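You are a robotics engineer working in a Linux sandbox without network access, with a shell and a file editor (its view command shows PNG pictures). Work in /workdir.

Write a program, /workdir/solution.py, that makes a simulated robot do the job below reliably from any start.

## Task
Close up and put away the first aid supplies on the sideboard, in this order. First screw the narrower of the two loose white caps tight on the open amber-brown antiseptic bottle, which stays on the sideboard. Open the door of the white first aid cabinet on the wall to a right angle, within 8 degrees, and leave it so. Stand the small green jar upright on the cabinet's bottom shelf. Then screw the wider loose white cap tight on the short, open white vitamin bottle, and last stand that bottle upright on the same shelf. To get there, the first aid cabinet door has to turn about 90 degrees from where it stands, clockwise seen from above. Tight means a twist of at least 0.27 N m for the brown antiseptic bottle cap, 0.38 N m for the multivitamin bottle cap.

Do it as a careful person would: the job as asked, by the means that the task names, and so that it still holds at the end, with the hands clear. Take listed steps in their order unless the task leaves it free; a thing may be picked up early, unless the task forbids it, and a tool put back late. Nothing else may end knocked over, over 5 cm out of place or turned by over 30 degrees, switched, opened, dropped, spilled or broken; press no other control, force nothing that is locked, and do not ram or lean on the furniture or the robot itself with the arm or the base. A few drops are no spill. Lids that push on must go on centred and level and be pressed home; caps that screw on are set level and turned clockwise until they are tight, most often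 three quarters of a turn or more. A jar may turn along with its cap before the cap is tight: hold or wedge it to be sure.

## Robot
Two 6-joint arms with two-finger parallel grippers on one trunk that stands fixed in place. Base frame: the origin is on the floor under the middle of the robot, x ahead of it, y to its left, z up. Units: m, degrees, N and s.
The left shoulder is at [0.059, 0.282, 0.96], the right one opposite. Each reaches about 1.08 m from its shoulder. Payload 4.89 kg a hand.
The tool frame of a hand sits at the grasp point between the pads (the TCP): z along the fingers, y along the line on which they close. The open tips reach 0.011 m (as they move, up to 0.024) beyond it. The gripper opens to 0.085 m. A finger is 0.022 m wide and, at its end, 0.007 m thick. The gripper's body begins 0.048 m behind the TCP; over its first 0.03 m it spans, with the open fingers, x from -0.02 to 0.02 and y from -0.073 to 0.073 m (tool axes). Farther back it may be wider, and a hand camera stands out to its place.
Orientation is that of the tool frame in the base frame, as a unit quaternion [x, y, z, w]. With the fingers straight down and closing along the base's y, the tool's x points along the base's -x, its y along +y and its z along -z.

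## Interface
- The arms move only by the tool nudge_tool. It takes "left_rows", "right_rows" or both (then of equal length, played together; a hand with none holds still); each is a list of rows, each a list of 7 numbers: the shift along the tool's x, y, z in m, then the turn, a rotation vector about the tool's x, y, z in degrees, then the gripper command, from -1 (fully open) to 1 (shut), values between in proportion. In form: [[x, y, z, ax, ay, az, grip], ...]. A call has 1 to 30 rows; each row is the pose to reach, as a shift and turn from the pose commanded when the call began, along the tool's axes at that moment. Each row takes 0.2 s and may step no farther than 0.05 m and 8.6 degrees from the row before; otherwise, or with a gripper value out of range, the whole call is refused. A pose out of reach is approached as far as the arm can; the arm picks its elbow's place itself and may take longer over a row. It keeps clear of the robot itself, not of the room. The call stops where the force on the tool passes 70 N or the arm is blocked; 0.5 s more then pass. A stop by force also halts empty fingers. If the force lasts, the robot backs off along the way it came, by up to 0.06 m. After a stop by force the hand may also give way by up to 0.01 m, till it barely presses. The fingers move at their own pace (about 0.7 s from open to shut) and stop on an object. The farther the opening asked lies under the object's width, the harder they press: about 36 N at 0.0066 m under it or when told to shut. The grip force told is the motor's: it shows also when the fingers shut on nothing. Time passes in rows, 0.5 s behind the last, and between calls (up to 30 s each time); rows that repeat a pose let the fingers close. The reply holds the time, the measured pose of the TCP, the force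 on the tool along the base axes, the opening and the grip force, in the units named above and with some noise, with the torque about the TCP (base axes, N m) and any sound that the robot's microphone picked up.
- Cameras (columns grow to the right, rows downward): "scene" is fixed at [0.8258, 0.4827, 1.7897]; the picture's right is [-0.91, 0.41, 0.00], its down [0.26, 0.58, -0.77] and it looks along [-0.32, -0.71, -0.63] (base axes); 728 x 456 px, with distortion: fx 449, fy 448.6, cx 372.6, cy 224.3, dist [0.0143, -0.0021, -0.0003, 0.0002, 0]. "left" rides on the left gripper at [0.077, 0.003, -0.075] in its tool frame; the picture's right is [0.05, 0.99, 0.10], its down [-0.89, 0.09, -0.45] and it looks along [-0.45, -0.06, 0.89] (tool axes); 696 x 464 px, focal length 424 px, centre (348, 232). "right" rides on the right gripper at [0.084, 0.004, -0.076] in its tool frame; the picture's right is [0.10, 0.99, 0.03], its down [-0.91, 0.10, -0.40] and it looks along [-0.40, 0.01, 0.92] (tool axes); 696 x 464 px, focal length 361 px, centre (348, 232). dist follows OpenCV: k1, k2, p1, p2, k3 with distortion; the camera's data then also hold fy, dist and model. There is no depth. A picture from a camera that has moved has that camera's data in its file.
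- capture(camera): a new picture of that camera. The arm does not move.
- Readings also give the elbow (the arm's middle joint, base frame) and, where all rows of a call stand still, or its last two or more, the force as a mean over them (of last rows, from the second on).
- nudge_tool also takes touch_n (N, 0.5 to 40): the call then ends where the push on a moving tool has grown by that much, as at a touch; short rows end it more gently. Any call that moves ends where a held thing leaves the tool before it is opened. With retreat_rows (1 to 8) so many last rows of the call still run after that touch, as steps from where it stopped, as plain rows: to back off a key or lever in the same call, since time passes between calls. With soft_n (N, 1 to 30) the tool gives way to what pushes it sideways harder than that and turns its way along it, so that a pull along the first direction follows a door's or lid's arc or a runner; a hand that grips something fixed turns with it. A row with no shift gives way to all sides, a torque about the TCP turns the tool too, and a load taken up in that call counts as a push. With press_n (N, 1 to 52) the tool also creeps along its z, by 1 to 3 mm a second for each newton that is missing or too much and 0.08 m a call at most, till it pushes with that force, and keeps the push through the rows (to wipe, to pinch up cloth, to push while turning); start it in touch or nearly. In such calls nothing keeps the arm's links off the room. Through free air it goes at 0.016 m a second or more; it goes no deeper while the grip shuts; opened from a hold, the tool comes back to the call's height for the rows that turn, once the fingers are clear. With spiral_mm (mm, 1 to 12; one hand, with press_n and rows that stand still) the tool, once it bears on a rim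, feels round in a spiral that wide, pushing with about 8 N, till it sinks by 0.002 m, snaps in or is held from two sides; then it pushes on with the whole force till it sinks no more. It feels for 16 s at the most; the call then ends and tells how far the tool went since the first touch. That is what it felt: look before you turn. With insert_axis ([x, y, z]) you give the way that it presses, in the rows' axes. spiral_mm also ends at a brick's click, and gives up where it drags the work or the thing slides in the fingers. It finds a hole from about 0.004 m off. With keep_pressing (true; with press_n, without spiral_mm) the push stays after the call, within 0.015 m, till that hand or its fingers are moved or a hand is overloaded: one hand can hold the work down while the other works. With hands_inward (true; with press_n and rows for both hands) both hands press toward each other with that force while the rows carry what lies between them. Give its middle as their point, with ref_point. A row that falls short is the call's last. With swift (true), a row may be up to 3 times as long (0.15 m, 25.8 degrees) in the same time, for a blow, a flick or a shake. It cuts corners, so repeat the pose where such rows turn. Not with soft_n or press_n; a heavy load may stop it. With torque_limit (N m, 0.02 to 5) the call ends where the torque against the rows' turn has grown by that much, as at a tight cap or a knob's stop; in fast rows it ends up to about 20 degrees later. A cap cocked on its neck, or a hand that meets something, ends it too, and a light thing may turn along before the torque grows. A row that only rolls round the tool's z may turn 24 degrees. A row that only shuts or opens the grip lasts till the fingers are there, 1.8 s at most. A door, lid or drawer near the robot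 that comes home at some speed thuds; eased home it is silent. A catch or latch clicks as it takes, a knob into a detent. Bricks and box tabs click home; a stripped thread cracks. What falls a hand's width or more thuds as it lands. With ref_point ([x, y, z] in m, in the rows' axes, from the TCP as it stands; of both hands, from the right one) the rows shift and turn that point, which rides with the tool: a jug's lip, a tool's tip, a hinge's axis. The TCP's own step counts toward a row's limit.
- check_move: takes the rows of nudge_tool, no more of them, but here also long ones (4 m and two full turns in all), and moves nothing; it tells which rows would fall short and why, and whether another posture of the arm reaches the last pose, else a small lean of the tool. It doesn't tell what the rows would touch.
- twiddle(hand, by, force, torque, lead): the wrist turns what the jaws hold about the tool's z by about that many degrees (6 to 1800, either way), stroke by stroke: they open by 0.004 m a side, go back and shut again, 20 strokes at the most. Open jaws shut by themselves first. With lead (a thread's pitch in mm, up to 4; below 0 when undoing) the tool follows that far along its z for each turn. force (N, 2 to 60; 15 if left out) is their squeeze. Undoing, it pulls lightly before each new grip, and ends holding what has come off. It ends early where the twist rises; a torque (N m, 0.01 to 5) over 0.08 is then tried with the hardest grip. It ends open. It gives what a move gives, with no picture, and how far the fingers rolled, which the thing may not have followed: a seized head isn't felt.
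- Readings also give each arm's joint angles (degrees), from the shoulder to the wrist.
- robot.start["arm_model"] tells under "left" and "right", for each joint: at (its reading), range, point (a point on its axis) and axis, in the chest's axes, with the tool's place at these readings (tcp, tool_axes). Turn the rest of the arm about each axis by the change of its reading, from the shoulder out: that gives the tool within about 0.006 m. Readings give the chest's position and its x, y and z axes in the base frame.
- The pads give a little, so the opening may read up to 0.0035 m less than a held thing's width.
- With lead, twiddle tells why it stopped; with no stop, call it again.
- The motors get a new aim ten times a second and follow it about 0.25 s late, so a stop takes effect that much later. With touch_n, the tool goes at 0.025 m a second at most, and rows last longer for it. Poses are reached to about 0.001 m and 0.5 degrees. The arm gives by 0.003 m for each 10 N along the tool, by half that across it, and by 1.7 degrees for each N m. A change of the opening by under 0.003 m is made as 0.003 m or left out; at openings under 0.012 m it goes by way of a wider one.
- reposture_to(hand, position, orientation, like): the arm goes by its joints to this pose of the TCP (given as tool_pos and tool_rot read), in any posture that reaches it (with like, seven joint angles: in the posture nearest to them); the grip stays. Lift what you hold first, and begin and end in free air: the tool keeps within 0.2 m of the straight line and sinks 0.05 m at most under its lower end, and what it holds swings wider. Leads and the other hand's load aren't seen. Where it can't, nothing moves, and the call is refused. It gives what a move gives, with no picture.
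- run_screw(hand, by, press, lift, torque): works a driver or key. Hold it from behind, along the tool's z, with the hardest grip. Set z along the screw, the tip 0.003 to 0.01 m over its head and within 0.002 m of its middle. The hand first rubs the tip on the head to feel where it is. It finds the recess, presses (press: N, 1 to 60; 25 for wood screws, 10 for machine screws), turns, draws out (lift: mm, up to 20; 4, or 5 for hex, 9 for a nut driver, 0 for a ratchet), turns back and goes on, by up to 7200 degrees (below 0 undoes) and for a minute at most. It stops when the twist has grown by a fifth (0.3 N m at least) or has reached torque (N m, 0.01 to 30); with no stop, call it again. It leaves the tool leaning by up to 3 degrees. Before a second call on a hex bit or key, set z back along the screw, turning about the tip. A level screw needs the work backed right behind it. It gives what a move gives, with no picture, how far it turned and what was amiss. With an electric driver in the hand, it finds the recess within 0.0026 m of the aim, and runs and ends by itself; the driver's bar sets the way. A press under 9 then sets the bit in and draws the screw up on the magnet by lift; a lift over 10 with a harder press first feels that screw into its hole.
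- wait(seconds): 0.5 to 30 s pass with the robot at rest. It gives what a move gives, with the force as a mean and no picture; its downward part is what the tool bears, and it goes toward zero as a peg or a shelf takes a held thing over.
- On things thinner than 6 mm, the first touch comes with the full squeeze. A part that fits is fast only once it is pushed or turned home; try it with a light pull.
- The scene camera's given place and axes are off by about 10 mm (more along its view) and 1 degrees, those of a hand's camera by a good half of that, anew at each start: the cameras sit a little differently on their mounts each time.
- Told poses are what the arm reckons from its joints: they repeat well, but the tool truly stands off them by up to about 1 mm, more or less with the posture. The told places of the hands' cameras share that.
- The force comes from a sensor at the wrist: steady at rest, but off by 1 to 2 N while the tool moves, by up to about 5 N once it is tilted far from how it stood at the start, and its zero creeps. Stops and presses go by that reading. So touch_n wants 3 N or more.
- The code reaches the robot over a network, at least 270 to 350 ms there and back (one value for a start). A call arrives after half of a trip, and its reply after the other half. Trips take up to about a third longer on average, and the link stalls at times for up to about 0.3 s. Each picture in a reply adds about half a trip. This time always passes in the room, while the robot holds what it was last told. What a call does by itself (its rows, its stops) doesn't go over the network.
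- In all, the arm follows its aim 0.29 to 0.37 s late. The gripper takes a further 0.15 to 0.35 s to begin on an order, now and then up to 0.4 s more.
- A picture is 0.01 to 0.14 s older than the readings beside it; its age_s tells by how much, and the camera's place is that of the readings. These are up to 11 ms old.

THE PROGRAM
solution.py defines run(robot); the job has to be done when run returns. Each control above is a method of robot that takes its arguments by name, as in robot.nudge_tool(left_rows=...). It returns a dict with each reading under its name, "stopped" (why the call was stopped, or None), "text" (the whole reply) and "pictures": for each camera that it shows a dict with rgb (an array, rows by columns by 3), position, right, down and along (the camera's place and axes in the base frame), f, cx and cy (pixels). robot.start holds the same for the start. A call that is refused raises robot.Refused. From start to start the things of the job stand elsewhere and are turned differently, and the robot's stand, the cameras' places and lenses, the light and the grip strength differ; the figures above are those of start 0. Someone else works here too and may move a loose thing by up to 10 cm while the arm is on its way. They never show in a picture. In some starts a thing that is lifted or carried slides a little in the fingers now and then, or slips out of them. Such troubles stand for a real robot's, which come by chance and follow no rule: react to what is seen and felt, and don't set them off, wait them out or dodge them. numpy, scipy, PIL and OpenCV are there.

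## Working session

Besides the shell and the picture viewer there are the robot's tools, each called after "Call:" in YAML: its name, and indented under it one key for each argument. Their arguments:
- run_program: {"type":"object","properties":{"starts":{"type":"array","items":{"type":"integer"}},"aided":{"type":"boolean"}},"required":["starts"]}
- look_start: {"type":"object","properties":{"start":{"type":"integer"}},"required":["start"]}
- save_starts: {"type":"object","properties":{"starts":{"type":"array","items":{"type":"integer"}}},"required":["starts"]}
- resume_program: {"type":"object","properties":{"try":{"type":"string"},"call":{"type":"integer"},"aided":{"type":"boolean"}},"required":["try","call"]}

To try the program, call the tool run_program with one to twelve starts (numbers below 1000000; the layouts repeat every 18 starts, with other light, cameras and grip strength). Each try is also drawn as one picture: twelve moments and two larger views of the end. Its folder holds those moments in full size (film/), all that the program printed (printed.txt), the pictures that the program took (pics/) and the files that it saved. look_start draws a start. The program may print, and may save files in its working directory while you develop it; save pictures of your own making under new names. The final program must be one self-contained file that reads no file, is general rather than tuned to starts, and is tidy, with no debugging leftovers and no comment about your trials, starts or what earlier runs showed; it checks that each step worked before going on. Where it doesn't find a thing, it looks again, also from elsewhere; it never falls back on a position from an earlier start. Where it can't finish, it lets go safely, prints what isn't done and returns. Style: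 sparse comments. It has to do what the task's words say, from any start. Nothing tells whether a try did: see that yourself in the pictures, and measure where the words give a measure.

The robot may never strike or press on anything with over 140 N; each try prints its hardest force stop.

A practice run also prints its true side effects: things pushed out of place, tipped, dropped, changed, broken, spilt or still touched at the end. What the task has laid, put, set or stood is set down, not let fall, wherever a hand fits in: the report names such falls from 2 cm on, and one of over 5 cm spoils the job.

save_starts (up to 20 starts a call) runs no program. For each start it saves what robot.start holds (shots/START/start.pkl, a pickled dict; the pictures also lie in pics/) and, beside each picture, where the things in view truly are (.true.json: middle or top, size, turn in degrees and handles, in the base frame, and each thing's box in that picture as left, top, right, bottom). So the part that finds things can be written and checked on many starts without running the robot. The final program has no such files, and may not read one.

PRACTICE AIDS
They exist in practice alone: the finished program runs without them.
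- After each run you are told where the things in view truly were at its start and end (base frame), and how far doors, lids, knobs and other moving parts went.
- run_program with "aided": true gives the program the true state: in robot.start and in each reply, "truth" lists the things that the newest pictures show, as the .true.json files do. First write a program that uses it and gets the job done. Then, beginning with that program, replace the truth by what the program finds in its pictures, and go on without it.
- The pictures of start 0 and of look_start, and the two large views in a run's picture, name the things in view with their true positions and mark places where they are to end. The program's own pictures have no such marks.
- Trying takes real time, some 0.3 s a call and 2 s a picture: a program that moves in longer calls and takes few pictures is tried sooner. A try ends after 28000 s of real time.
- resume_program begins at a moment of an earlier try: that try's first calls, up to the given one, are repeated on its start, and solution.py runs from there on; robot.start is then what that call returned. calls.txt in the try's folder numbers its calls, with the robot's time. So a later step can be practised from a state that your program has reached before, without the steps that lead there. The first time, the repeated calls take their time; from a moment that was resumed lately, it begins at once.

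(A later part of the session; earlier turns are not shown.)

```bash
cd /workdir && wc -l src/*.py dev/*.py && cat src/p1_geometry.py
```

```text
   461 src/p1_geometry.py
   287 src/p2_pictures.py
   115 src/p3_things.py
   310 src/p4_plans.py
   189 src/p5_motion.py
    50 dev/ba0.py
    20 dev/e1.py
    27 dev/e2.py
     9 dev/e3.py
    30 dev/e4.py
    19 dev/e5.py
    30 dev/e6.py
    17 dev/e7.py
    92 dev/kin0.py
    51 dev/lib.py
    41 dev/mock.py
    12 dev/mont.py
    22 dev/summ.py
    12 dev/summ2.py
    12 dev/t1.py
     7 dev/t10.py
     9 dev/t11.py
    20 dev/t12.py
    10 dev/t13.py
    14 dev/t14.py
    13 dev/t15.py
     9 dev/t2.py
    25 dev/t3.py
    11 dev/t4.py
    23 dev/t5.py
     6 dev/t6.py
    10 dev/t7.py
     6 dev/t8.py
    28 dev/t9.py
    28 dev/vis0.py
  2025 total
"""Cap two bottles, open the wall cabinet and stand the supplies on its bottom shelf.

All work is done in a room frame found from the pictures: origin at the back right corner of the
sideboard's top, x into the wall, y to the left, z up. Units are metres and radians. A pose is a
4 x 4 matrix, and most helpers take whole batches of poses or points.
"""
import itertools
from dataclasses import dataclass, field, replace
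from functools import cached_property, lru_cache

import cv2
import numpy as np
from scipy import ndimage
from scipy.optimize import least_squares
from scipy.spatial.distance import cdist
from scipy.spatial.transform import Rotation

DEG = np.pi / 180
AHEAD, LEFT, UP = np.eye(3)
RANDOM = np.random.default_rng(0)

TABLE_DEPTH, TABLE_LENGTH, USUAL_TABLE_HEIGHT = 0.418, 1.4, 0.8

# Cabinet sizes; places are counted from the lower end of the hinge.
DOOR_WIDTH, DOOR_HEIGHT, DOOR_THICKNESS, CABINET_DEPTH = 0.358, 0.456, 0.016, 0.147
KNOB, KNOB_RADIUS = np.array([-0.0255, -0.3128, 0.1825]), 0.016
LETTERING = np.array([0.0, -0.159, 0.329])
PANEL, SHELF_TOP, SHELF_ROOM = 0.012, 0.010, 0.138

UPPER_ARM, FOREARM, WRIST_SIDE, WRIST_LINK, TOOL_LENGTH = 0.425, 0.392, 0.134, 0.1, 0.242
JOINT_LOW = np.array([-170, -95, 2, -66, -170, -175]) * DEG
JOINT_HIGH = np.array([170, 112, 164, 273, 170, 175]) * DEG
JOINT_RESERVE = np.array([4, 3, 12, 4, 26, 6]) * DEG
OPEN, NARROW = 0.085, 0.014
GUARD = 0.026  # the controller keeps this far from the other arm's links


class Trouble(Exception):
    """A step did not work out; it may work after a new look."""


@dataclass(frozen=True)
class Shape:
    """A round thing; its visible outline is given as (radius, height) from the foot upwards."""
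    name: str
    radius: float
    height: float
    outline: tuple
    colour: str = "white"
    coloured_from: float = 0.0

    def radius_at(self, z):
        radii, heights = zip(*self.outline)
        return np.interp(z, heights, radii, left=0, right=0)


BROWN = Shape("antiseptic bottle", 0.025, 0.132,
              ((0.022, 0), (0.0253, 0.005), (0.0252, 0.085), (0.0228, 0.099), (0.0172, 0.108),
               (0.011, 0.1165), (0.0108, 0.132)), "amber", 0.075)
VITAMIN = Shape("vitamin bottle", 0.026, 0.096,
                ((0.0233, 0), (0.0265, 0.005), (0.0266, 0.06), (0.024, 0.069), (0.0192, 0.078),
                 (0.0192, 0.088)))
JAR = Shape("green jar", 0.0215, 0.054,
            ((0.0188, 0), (0.0212, 0.0035), (0.021, 0.024), (0.016, 0.036), (0.018, 0.04),
             (0.0176, 0.0535)), "green")
NARROW_CAP = Shape("narrow cap", 0.015, 0.016, ((0.015, 0), (0.0152, 0.016)))
WIDE_CAP = Shape("wide cap", 0.022, 0.018, ((0.022, 0), (0.0215, 0.016), (0.0205, 0.018)))


# ---------------------------------------------------------------- geometry

def unit(v):
    return v / np.maximum(np.linalg.norm(v, axis=-1, keepdims=True), 1e-12)


def vector(x, y, z):
    return np.stack(np.broadcast_arrays(x, y, z), -1).astype(float)


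def make_pose(rotation=np.eye(3), place=np.zeros(3)):
    pose = np.zeros(np.broadcast_shapes(np.shape(rotation)[:-2], np.shape(place)[:-1]) + (4, 4))
    pose[..., :3, :3], pose[..., :3, 3], pose[..., 3, 3] = rotation, place, 1
    return pose


def yaw_pose(yaw, place=np.zeros(3)):
    c, s = np.cos(yaw), np.sin(yaw)
    return make_pose(np.stack([vector(c, s, 0), vector(-s, c, 0), vector(0 * c, 0, 1)], -1), place)


def small_pose(twist):
    return make_pose(Rotation.from_rotvec(twist[3:]).as_matrix(), twist[:3])


def shifted(pose, by):
    return make_pose(pose[..., :3, :3], pose[..., :3, 3] + by)


def apply(pose, points):
    return np.einsum("...ij,...j->...i", pose[..., :3, :3], points) + pose[..., :3, 3]


def grid(*axes):
    return np.stack(np.meshgrid(*axes, indexing="ij"), -1).reshape(-1, len(axes))


def circle(radius, height, count):
    turn = np.arange(count) * 2 * np.pi / count
    return vector(radius * np.cos(turn), radius * np.sin(turn), height)


def box_distance(points, low, high):
    over = [np.maximum(low[k] - points[..., k], points[..., k] - high[k]) for k in range(3)]
    outside = np.sqrt(sum(np.maximum(o, 0) ** 2 for o in over))
    return outside + np.minimum(np.maximum.reduce(over), 0)


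def post_distance(points, foot, radius, height):
    out = np.hypot(points[..., 0] - foot[0], points[..., 1] - foot[1]) - radius
    over = np.abs(points[..., 2] - foot[2] - height / 2) - height / 2
    return np.hypot(np.maximum(out, 0), np.maximum(over, 0)) + np.minimum(np.maximum(out, over), 0)


# ---------------------------------------------------------------- arm model

def tip_reach(width):
    """How far the fingertips stand beyond the TCP at this opening."""
    return np.sqrt(0.0572 ** 2 - (width / 2 - 0.005) ** 2) - 0.033


def hand_balls(width):
    """Balls (x, y, z, radius) in the tool frame that cover the gripper and its camera."""
    tip, half = tip_reach(width), width / 2
    balls = [(0, 0, z, 0.04) for z in (-0.2, -0.17, -0.14, -0.115)]
    balls += [(0.08, 0, -0.099, 0.02), (0.052, 0, -0.113, 0.012), (0, 0, -0.076, 0.028)]
    for s in (-1, 1):
        knuckle = np.array([0, s * (half + 0.019), tip - 0.05, 0.015])
        root = np.array([0, s * 0.056, 2 * tip - 0.11, 0.016])
        balls += [*np.linspace(knuckle, root, 3), (0, s * 0.022, -0.078, 0.026),
                  (0, s * (half + 0.009), tip - 0.044, 0.014),
                  (0, s * (half / 2 + 0.011), tip / 2 - 0.062, 0.02)]
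        balls += [(-0.043, s * 0.007, z, 0.0125) for z in (-0.094, -0.112)]
        for x in (-1, 1):
            balls += [(x * 0.008, s * (half + 0.004), tip - 0.0035, 0.004),
                      (x * 0.005, s * (half + 0.007), tip - 0.013, 0.0075),
                      (x * 0.005, s * (half + 0.007), tip - 0.027, 0.0075)]
    return np.array(balls)


# Balls over the links: (share of the upper arm, of the forearm, inward, along the wrist, radius).
UPPER_BALLS = ([(0, 0, 0, 0, 0.078), (0, 0, 0.07, 0, 0.066), (0, 0, 0.145, 0, 0.074),
                (1, 0, 0.145, 0, 0.072), (1, 0, 0.08, 0, 0.064), (1, 0, 0.03, 0, 0.058)]
               + [(t, 0, 0.138, 0, 0.056) for t in np.linspace(0.13, 0.87, 8)])
FOREARM_BALLS = [(1, t, 0.007, 0, 0.042) for t in np.linspace(0.03, 0.9, 11)]
WRIST_BALLS = [(1, 1, -0.012, 0, 0.048), (1, 1, 0.035, 0, 0.045), (1, 1, 0.085, 0, 0.045),
               (1, 1, WRIST_SIDE, -0.016, 0.049), (1, 1, WRIST_SIDE, 0.025, 0.045),
               (1, 1, WRIST_SIDE, 0.062, 0.045)]
LINK_BALLS = np.array(UPPER_BALLS + FOREARM_BALLS + WRIST_BALLS)
WRIST_END_BALLS = np.array([(0, 0, -0.258, 0.049), (0, 0, -0.228, 0.044)])


@lru_cache(64)
def tool_balls(width):
    return np.vstack([WRIST_END_BALLS, hand_balls(width)])


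class Arm:
    """Kinematics and last known state of one arm."""

    def __init__(self, name, base):
        self.name, self.side = name, 1 if name == "left" else -1
        self.base_on_robot = self.base = make_pose(place=base)
        self.joints = self.pose = self.aim = self.force = self.torque = self.rest = None
        self.width = self.opening = OPEN

    def plane(self, q1):
        """Forward and outward directions of the plane in which the arm bends."""
        heading = np.arctan2(self.base[1, 0], self.base[0, 0]) - self.side * q1
        c, s = np.cos(heading), np.sin(heading)
        return vector(c, s, 0), self.side * vector(-s, c, 0)

    def chain(self, joints):
        forward, outward = self.plane(joints[..., 0])
        _, q2, q3, q4, q5, q6 = np.moveaxis(joints, -1, 0)[..., None]
        upper = UPPER_ARM * (np.sin(q2) * forward + np.cos(q2) * UP)
        fore = FOREARM * (np.sin(q2 + q3) * forward + np.cos(q2 + q3) * UP)
        dip = q2 + q3 - q4
        wrist = np.cos(dip) * forward - np.sin(dip) * UP
        z = -np.cos(q5) * outward - np.sin(q5) * (np.sin(dip) * forward + np.cos(dip) * UP)
        x = -wrist * np.cos(q6) + self.side * np.cross(z, wrist) * np.sin(q6)
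        tcp = (self.base[:3, 3] + upper + fore - WRIST_SIDE * outward + WRIST_LINK * wrist
               + TOOL_LENGTH * z)
        links = np.stack([upper, fore, -outward, wrist], -2)
        return links, make_pose(np.stack([x, np.cross(z, x), z], -1), tcp)

    def forward(self, joints):
        return self.chain(joints)[1]

    def inverse(self, pose, posture):
        """Joints for a posture (signs of wrist and shoulder); NaN where out of reach."""
        flip, shoulder = posture
        z = pose[..., :3, 2]
        centre = pose[..., :3, 3] - TOOL_LENGTH * z - self.base[:3, 3]
        local = centre @ self.base[:3, :3]
        with np.errstate(invalid="ignore"):
            skew = np.arcsin(WRIST_SIDE / np.hypot(local[..., 0], local[..., 1]))
            q1 = (-self.side * np.arctan2(local[..., 1], local[..., 0])
                  - np.where(shoulder > 0, skew, np.pi - skew))
            forward, outward = self.plane(q1)
            q5 = flip * np.arccos(np.clip(-np.sum(z * outward, -1), -1, 1))
            dip = np.arctan2(-flip * np.sum(z * forward, -1), -flip * z[..., 2])
            out = np.sum(centre * forward, -1) - WRIST_LINK * np.cos(dip)
            high = centre[..., 2] + WRIST_LINK * np.sin(dip)
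            q3 = np.arccos((out ** 2 + high ** 2 - UPPER_ARM ** 2 - FOREARM ** 2)
                           / (2 * UPPER_ARM * FOREARM))
        q2 = np.arctan2(out, high) - np.arctan2(FOREARM * np.sin(q3),
                                                UPPER_ARM + FOREARM * np.cos(q3))
        wrist = np.cos(dip)[..., None] * forward - np.sin(dip)[..., None] * UP
        x = pose[..., :3, 0]
        q6 = np.arctan2(self.side * np.sum(np.cross(z, wrist) * x, -1), -np.sum(wrist * x, -1))
        middle = (JOINT_LOW + JOINT_HIGH) / 2
        joints = np.stack([q1, q2, q3, q2 + q3 - dip, q5, q6], -1)
        joints = (joints - middle + np.pi) % (2 * np.pi) - np.pi + middle
        usable = within_limits(joints) & (np.abs(posture_measures(joints)) > 1).all(-1)
        return np.where(usable[..., None], joints, np.nan)

    def balls(self, joints, on_tool):
        """Centres and radii of the balls over the links, then of those on the tool."""
        links, tool = self.chain(joints)
        moved = on_tool[:, :3] @ np.swapaxes(tool[..., :3, :3], -1, -2) + tool[..., None, :3, 3]
        centres = np.concatenate([self.base[:3, 3] + LINK_BALLS[:, :4] @ links, moved], -2)
        return centres, np.concatenate([LINK_BALLS[:, 4], on_tool[:, 3]])


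def within_limits(joints):
    return ((joints > JOINT_LOW + JOINT_RESERVE) & (joints < JOINT_HIGH - JOINT_RESERVE)).all(-1)


def posture_measures(joints):
    """Signed distances from the wrist and shoulder singularities; under 1 is too near."""
    _, q2, q3, q4, q5, _ = np.moveaxis(joints, -1, 0)
    out = UPPER_ARM * np.sin(q2) + FOREARM * np.sin(q2 + q3) + WRIST_LINK * np.cos(q2 + q3 - q4)
    return np.stack([q5 / (12 * DEG), out / 0.06], -1)


def posture_of(joints):
    return tuple(np.sign(posture_measures(joints)))


# ---------------------------------------------------------------- room model

CELL = 0.004
FIELD_CORNER = np.array([-0.5, -0.08, 0.0])
FIELD_CELLS = (126, 251, 76)
TALLEST_CLUTTER = 0.24


def distance_field(filled):
    return (ndimage.distance_transform_edt(~filled) - 0.5) * CELL


@dataclass(frozen=True)
class Room:
    """What is known of the surroundings. Whatever has not been seen yet counts as blocked."""
    robot: np.ndarray
    hinge: np.ndarray = None
    door: float = 0.0
    clutter: np.ndarray = None
    things: dict = field(default_factory=dict)
    shelf_boxes: tuple = ()

    def without(self, *shapes):
        return replace(self, things={s: p for s, p in self.things.items() if s not in shapes})

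    def with_thing(self, shape, foot):
        return replace(self, things={**self.things, shape: np.asarray(foot, float)})

    @cached_property
    def boxes(self):
        seen_to = 0 if self.clutter is None else FIELD_CORNER[1] + CELL * FIELD_CELLS[1] - 0.06
        boxes = [((0, -9, -9), (9, 9, 9)),
                 ((-TABLE_DEPTH - 0.025, 0, -9), (0, TABLE_LENGTH, -0.06)),
                 ((-TABLE_DEPTH, seen_to, 0), (0, TABLE_LENGTH, TALLEST_CLUTTER))]
        if self.hinge is None:
            return boxes + [((-0.2, -9, TALLEST_CLUTTER), (0, 9, 9))]
        front, wide, high = DOOR_THICKNESS, DOOR_WIDTH + 0.002, DOOR_HEIGHT + 0.002
        carcass = [((front, -wide, -0.002), (1, 0.002, SHELF_TOP)),
                   ((front, -wide, SHELF_TOP + SHELF_ROOM), (1, 0.002, high)),
                   ((front, -wide, 0), (1, PANEL - wide, high)),
                   ((front, -2 * PANEL, 0), (1, 0.002, high)), *self.shelf_boxes]
        return boxes + [(self.hinge + low, self.hinge + top) for low, top in carcass]

    def door_distance(self, points, angle, knob=True):
        local = apply(yaw_pose(angle), points - self.hinge)
        gap = box_distance(local, (0, -DOOR_WIDTH, 0), (DOOR_THICKNESS, 0, DOOR_HEIGHT))
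        return np.minimum(gap, np.linalg.norm(local - KNOB, axis=-1) - 0.018) if knob else gap

    def loose_distance(self, points):
        gaps = [post_distance(points, foot, shape.radius, shape.height + 0.004)
                for shape, foot in self.things.items()]
        if self.clutter is not None:
            index = (points - FIELD_CORNER) / CELL
            inside = np.clip(index, 0, np.array(FIELD_CELLS) - 1)
            near = self.clutter[tuple(np.moveaxis(np.rint(inside).astype(int), -1, 0))]
            gaps.append(near + 0.7 * CELL * np.abs(index - inside).max(-1))
        return np.minimum.reduce(gaps + [np.ones(points.shape[:-1])])

    def fixed_distance(self, points):
        return np.minimum.reduce([box_distance(points, *box) for box in self.boxes])

    def trunk_distance(self, points):
        local = apply(np.linalg.inv(self.robot), points)
        return np.minimum.reduce([box_distance(local, (-0.15, -0.57, 0), (0.15, 0.57, 0.8)),
                                  post_distance(local, (-0.1, 0, 0.8), 0.04, 0.75),
                                  box_distance(local, (-0.13, -0.11, 1.45), (0.05, 0.11, 1.64))])


@dataclass(frozen=True)
class Space:
    """The room as one arm meets it. `low` is for hands whose grip keeps them off the sideboard."""
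    arm: Arm
    room: Room
    width: float
    other: tuple
    load: np.ndarray = None
    low: bool = False

    def clearance(self, joints, door=None):
        """Least gap for each row of joints, -1 for NaN. With door angles, the knob is held."""
        gaps = np.full(joints.shape[:-1], -1.0)
        valid = np.isfinite(joints).all(-1)
        angles = np.broadcast_to(self.room.door if door is None else door, valid.shape)[valid]
        joints = joints[valid]
        parts = [self.gaps(joints[k:k + 400], angles[k:k + 400, None], door is None)
                 for k in range(0, len(joints), 400)]
        gaps[valid] = np.concatenate(parts or [[]])
        return gaps

    def gaps(self, joints, door, knob):
        own = tool_balls(self.width)
        centres, radii = self.arm.balls(joints, own if self.load is None else np.vstack([own, self.load]))
        gap = box_distance(centres, (-TABLE_DEPTH, 0, -9), (0, TABLE_LENGTH, 0))
        gap[:, len(LINK_BALLS) + len(WRIST_END_BALLS):] += self.low
        gap = np.minimum.reduce([gap, self.room.fixed_distance(centres), self.room.loose_distance(centres),
                                 self.room.trunk_distance(centres) - 0.01])
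        if self.room.hinge is not None:
            gap = np.minimum(gap, self.room.door_distance(centres, door, knob))
        if self.other is not None:
            near = box_distance(centres, self.other[0].min(0), self.other[0].max(0)) < 0.14 + radii
            hands = (np.nonzero(near)[1] >= len(LINK_BALLS))[:, None]
            apart = cdist(centres[near], self.other[0]) - self.other[1]
            apart[:, len(LINK_BALLS):] += GUARD * hands
            gap[near] = np.minimum(gap[near], apart.min(-1) - GUARD - 0.002)
        least = (gap - radii).min(-1)
        upper, fore = len(UPPER_BALLS), len(UPPER_BALLS) + len(FOREARM_BALLS)
        for a, b in ((slice(upper), slice(fore, None)), (slice(upper, fore), slice(len(LINK_BALLS) + 2, None))):
            square = ((centres[:, a] ** 2).sum(-1)[:, :, None] + (centres[:, b] ** 2).sum(-1)[:, None]
                      - 2 * centres[:, a] @ np.swapaxes(centres[:, b], 1, 2))
            apart = np.sqrt(np.abs(square)) - radii[a, None] - radii[b]
            least = np.minimum(least, 2 * (apart.min((1, 2)) - 0.02))
        return least


# ---------------------------------------------------------------- path search

class Search:
    """Two-tree random search through any set of coordinates that can be turned into joints."""

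    def __init__(self, space, low, high, scale, to_joints=np.asarray):
        self.space, self.to_joints = space, to_joints
        self.low, self.high, self.scale = np.array(low), np.array(high), np.array(scale)
        self.margin, self.ends, self.crossings = 0.0, [], None

    def length(self, path):
        return np.linalg.norm(np.diff(path, axis=0) * self.scale, axis=1).sum()

    def advance(self, a, b):
        """The farthest free state on the way from a to b, and whether that is b."""
        states = np.linspace(a, b, int(self.length([a, b]) / max(self.margin, 0.008)) + 3)
        joints = self.to_joints(states)
        margin = np.full(len(states), self.margin)
        for end, gap in self.ends:
            away = np.linalg.norm((states - end) * self.scale, axis=1)
            margin = np.minimum(margin, gap - 0.001 + 0.1 * np.maximum(away - 0.02, 0))
        step = np.abs(np.diff(joints, axis=0)).max(-1)
        measures = posture_measures(joints)
        singular = np.abs(measures[1:]) < 1
        # A singularity is crossed only where the goal asks for it, and briskly.
        brisk = self.crossings & (np.abs(np.diff(measures, axis=0)) > 3 * step[:, None])
        free = (self.space.clearance(joints[1:]) >= margin[1:]) & (step < 0.3) & (brisk | ~singular).all(-1)
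        stops = np.flatnonzero(np.logical_and.accumulate(free) & ~singular.any(-1)) + 1
        if len(stops) and stops[-1] == len(step):
            return b, True
        return states[stops[-2]] if len(stops) > 1 else a, False

    def grow(self, start, goal, tries):
        trees = [([start], [None]), ([goal], [None])]
        for turn in range(tries):
            target, tips = RANDOM.uniform(self.low, self.high), []
            for states, parents in (trees[turn % 2], trees[1 - turn % 2]):
                near = np.argmin(np.linalg.norm((np.array(states) - target) * self.scale, axis=1))
                if not tips:
                    moved = RANDOM.random(len(start)) < RANDOM.choice([0.5, 1])
                    target = states[near] + (target - states[near]) * moved * RANDOM.uniform(0.2, 0.8)
                target, arrived = self.advance(states[near], target)
                if self.length([states[near], target]) < 0.005 and not (arrived and tips):
                    break
                states.append(target)
                parents.append(near)
                tips.append(arrived)
            if tips[1:] == [True]:
                return branch(*trees[0])[::-1] + branch(*trees[1])[1:]
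        return None

    def shorten(self, path):
        for _ in range(60):
            if len(path) < 3:
                break
            i, j = sorted(RANDOM.choice(len(path) - 1, 2, replace=False))
            a = path[i] + (path[i + 1] - path[i]) * RANDOM.random()
            b = path[j] + (path[j + 1] - path[j]) * RANDOM.random()
            if (self.length([a, b]) < 0.95 * self.length([a, *path[i + 1:j + 1], b])
                    and (np.abs(posture_measures(self.to_joints(a))) > 1).all() and self.advance(a, b)[1]):
                path = path[:i + 1] + [a, b] + path[j + 1:]
        short, i = [path[0]], 0
        while i < len(path) - 1:
            i = next((j for j in range(len(path) - 1, i + 1, -1) if self.advance(path[i], path[j])[1]), i + 1)
            short.append(path[i])
        return short

    def path(self, start, goal, margins, tries=400, choice=3):
        """Corner states of a free path that keeps the first of the margins it can; else None."""
        ends = self.to_joints(np.array([start, goal]))
        gaps, measures = self.space.clearance(ends), posture_measures(ends)
        if gaps[0] < -0.02 or gaps[1] < -0.002:
            return None
        self.ends = list(zip((start, goal), gaps))
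        self.crossings = measures[0] * np.sign(measures[1]) < 1
        for self.margin in margins:
            if self.advance(start, goal)[1]:
                return [start, goal]
            found = []
            while len(found) < choice and (path := self.grow(start, goal, tries)):
                found.append(self.shorten(path))
            if found:
                return min(found, key=self.length)
        return None


def branch(states, parents):
    path, k = [], len(states) - 1
    while k is not None:
        path.append(states[k])
        k = parents[k]
    return path


def joint_path(space, start, goal, quick=False):
    search = Search(space, JOINT_LOW + JOINT_RESERVE, JOINT_HIGH - JOINT_RESERVE,
                    (0.7, 0.7, 0.5, 0.28, 0.26, 0.1))
    return search.path(start, goal, (0.014,), 300, 1) if quick else search.path(start, goal, (0.035, 0.02, 0.012, 0.01))
```

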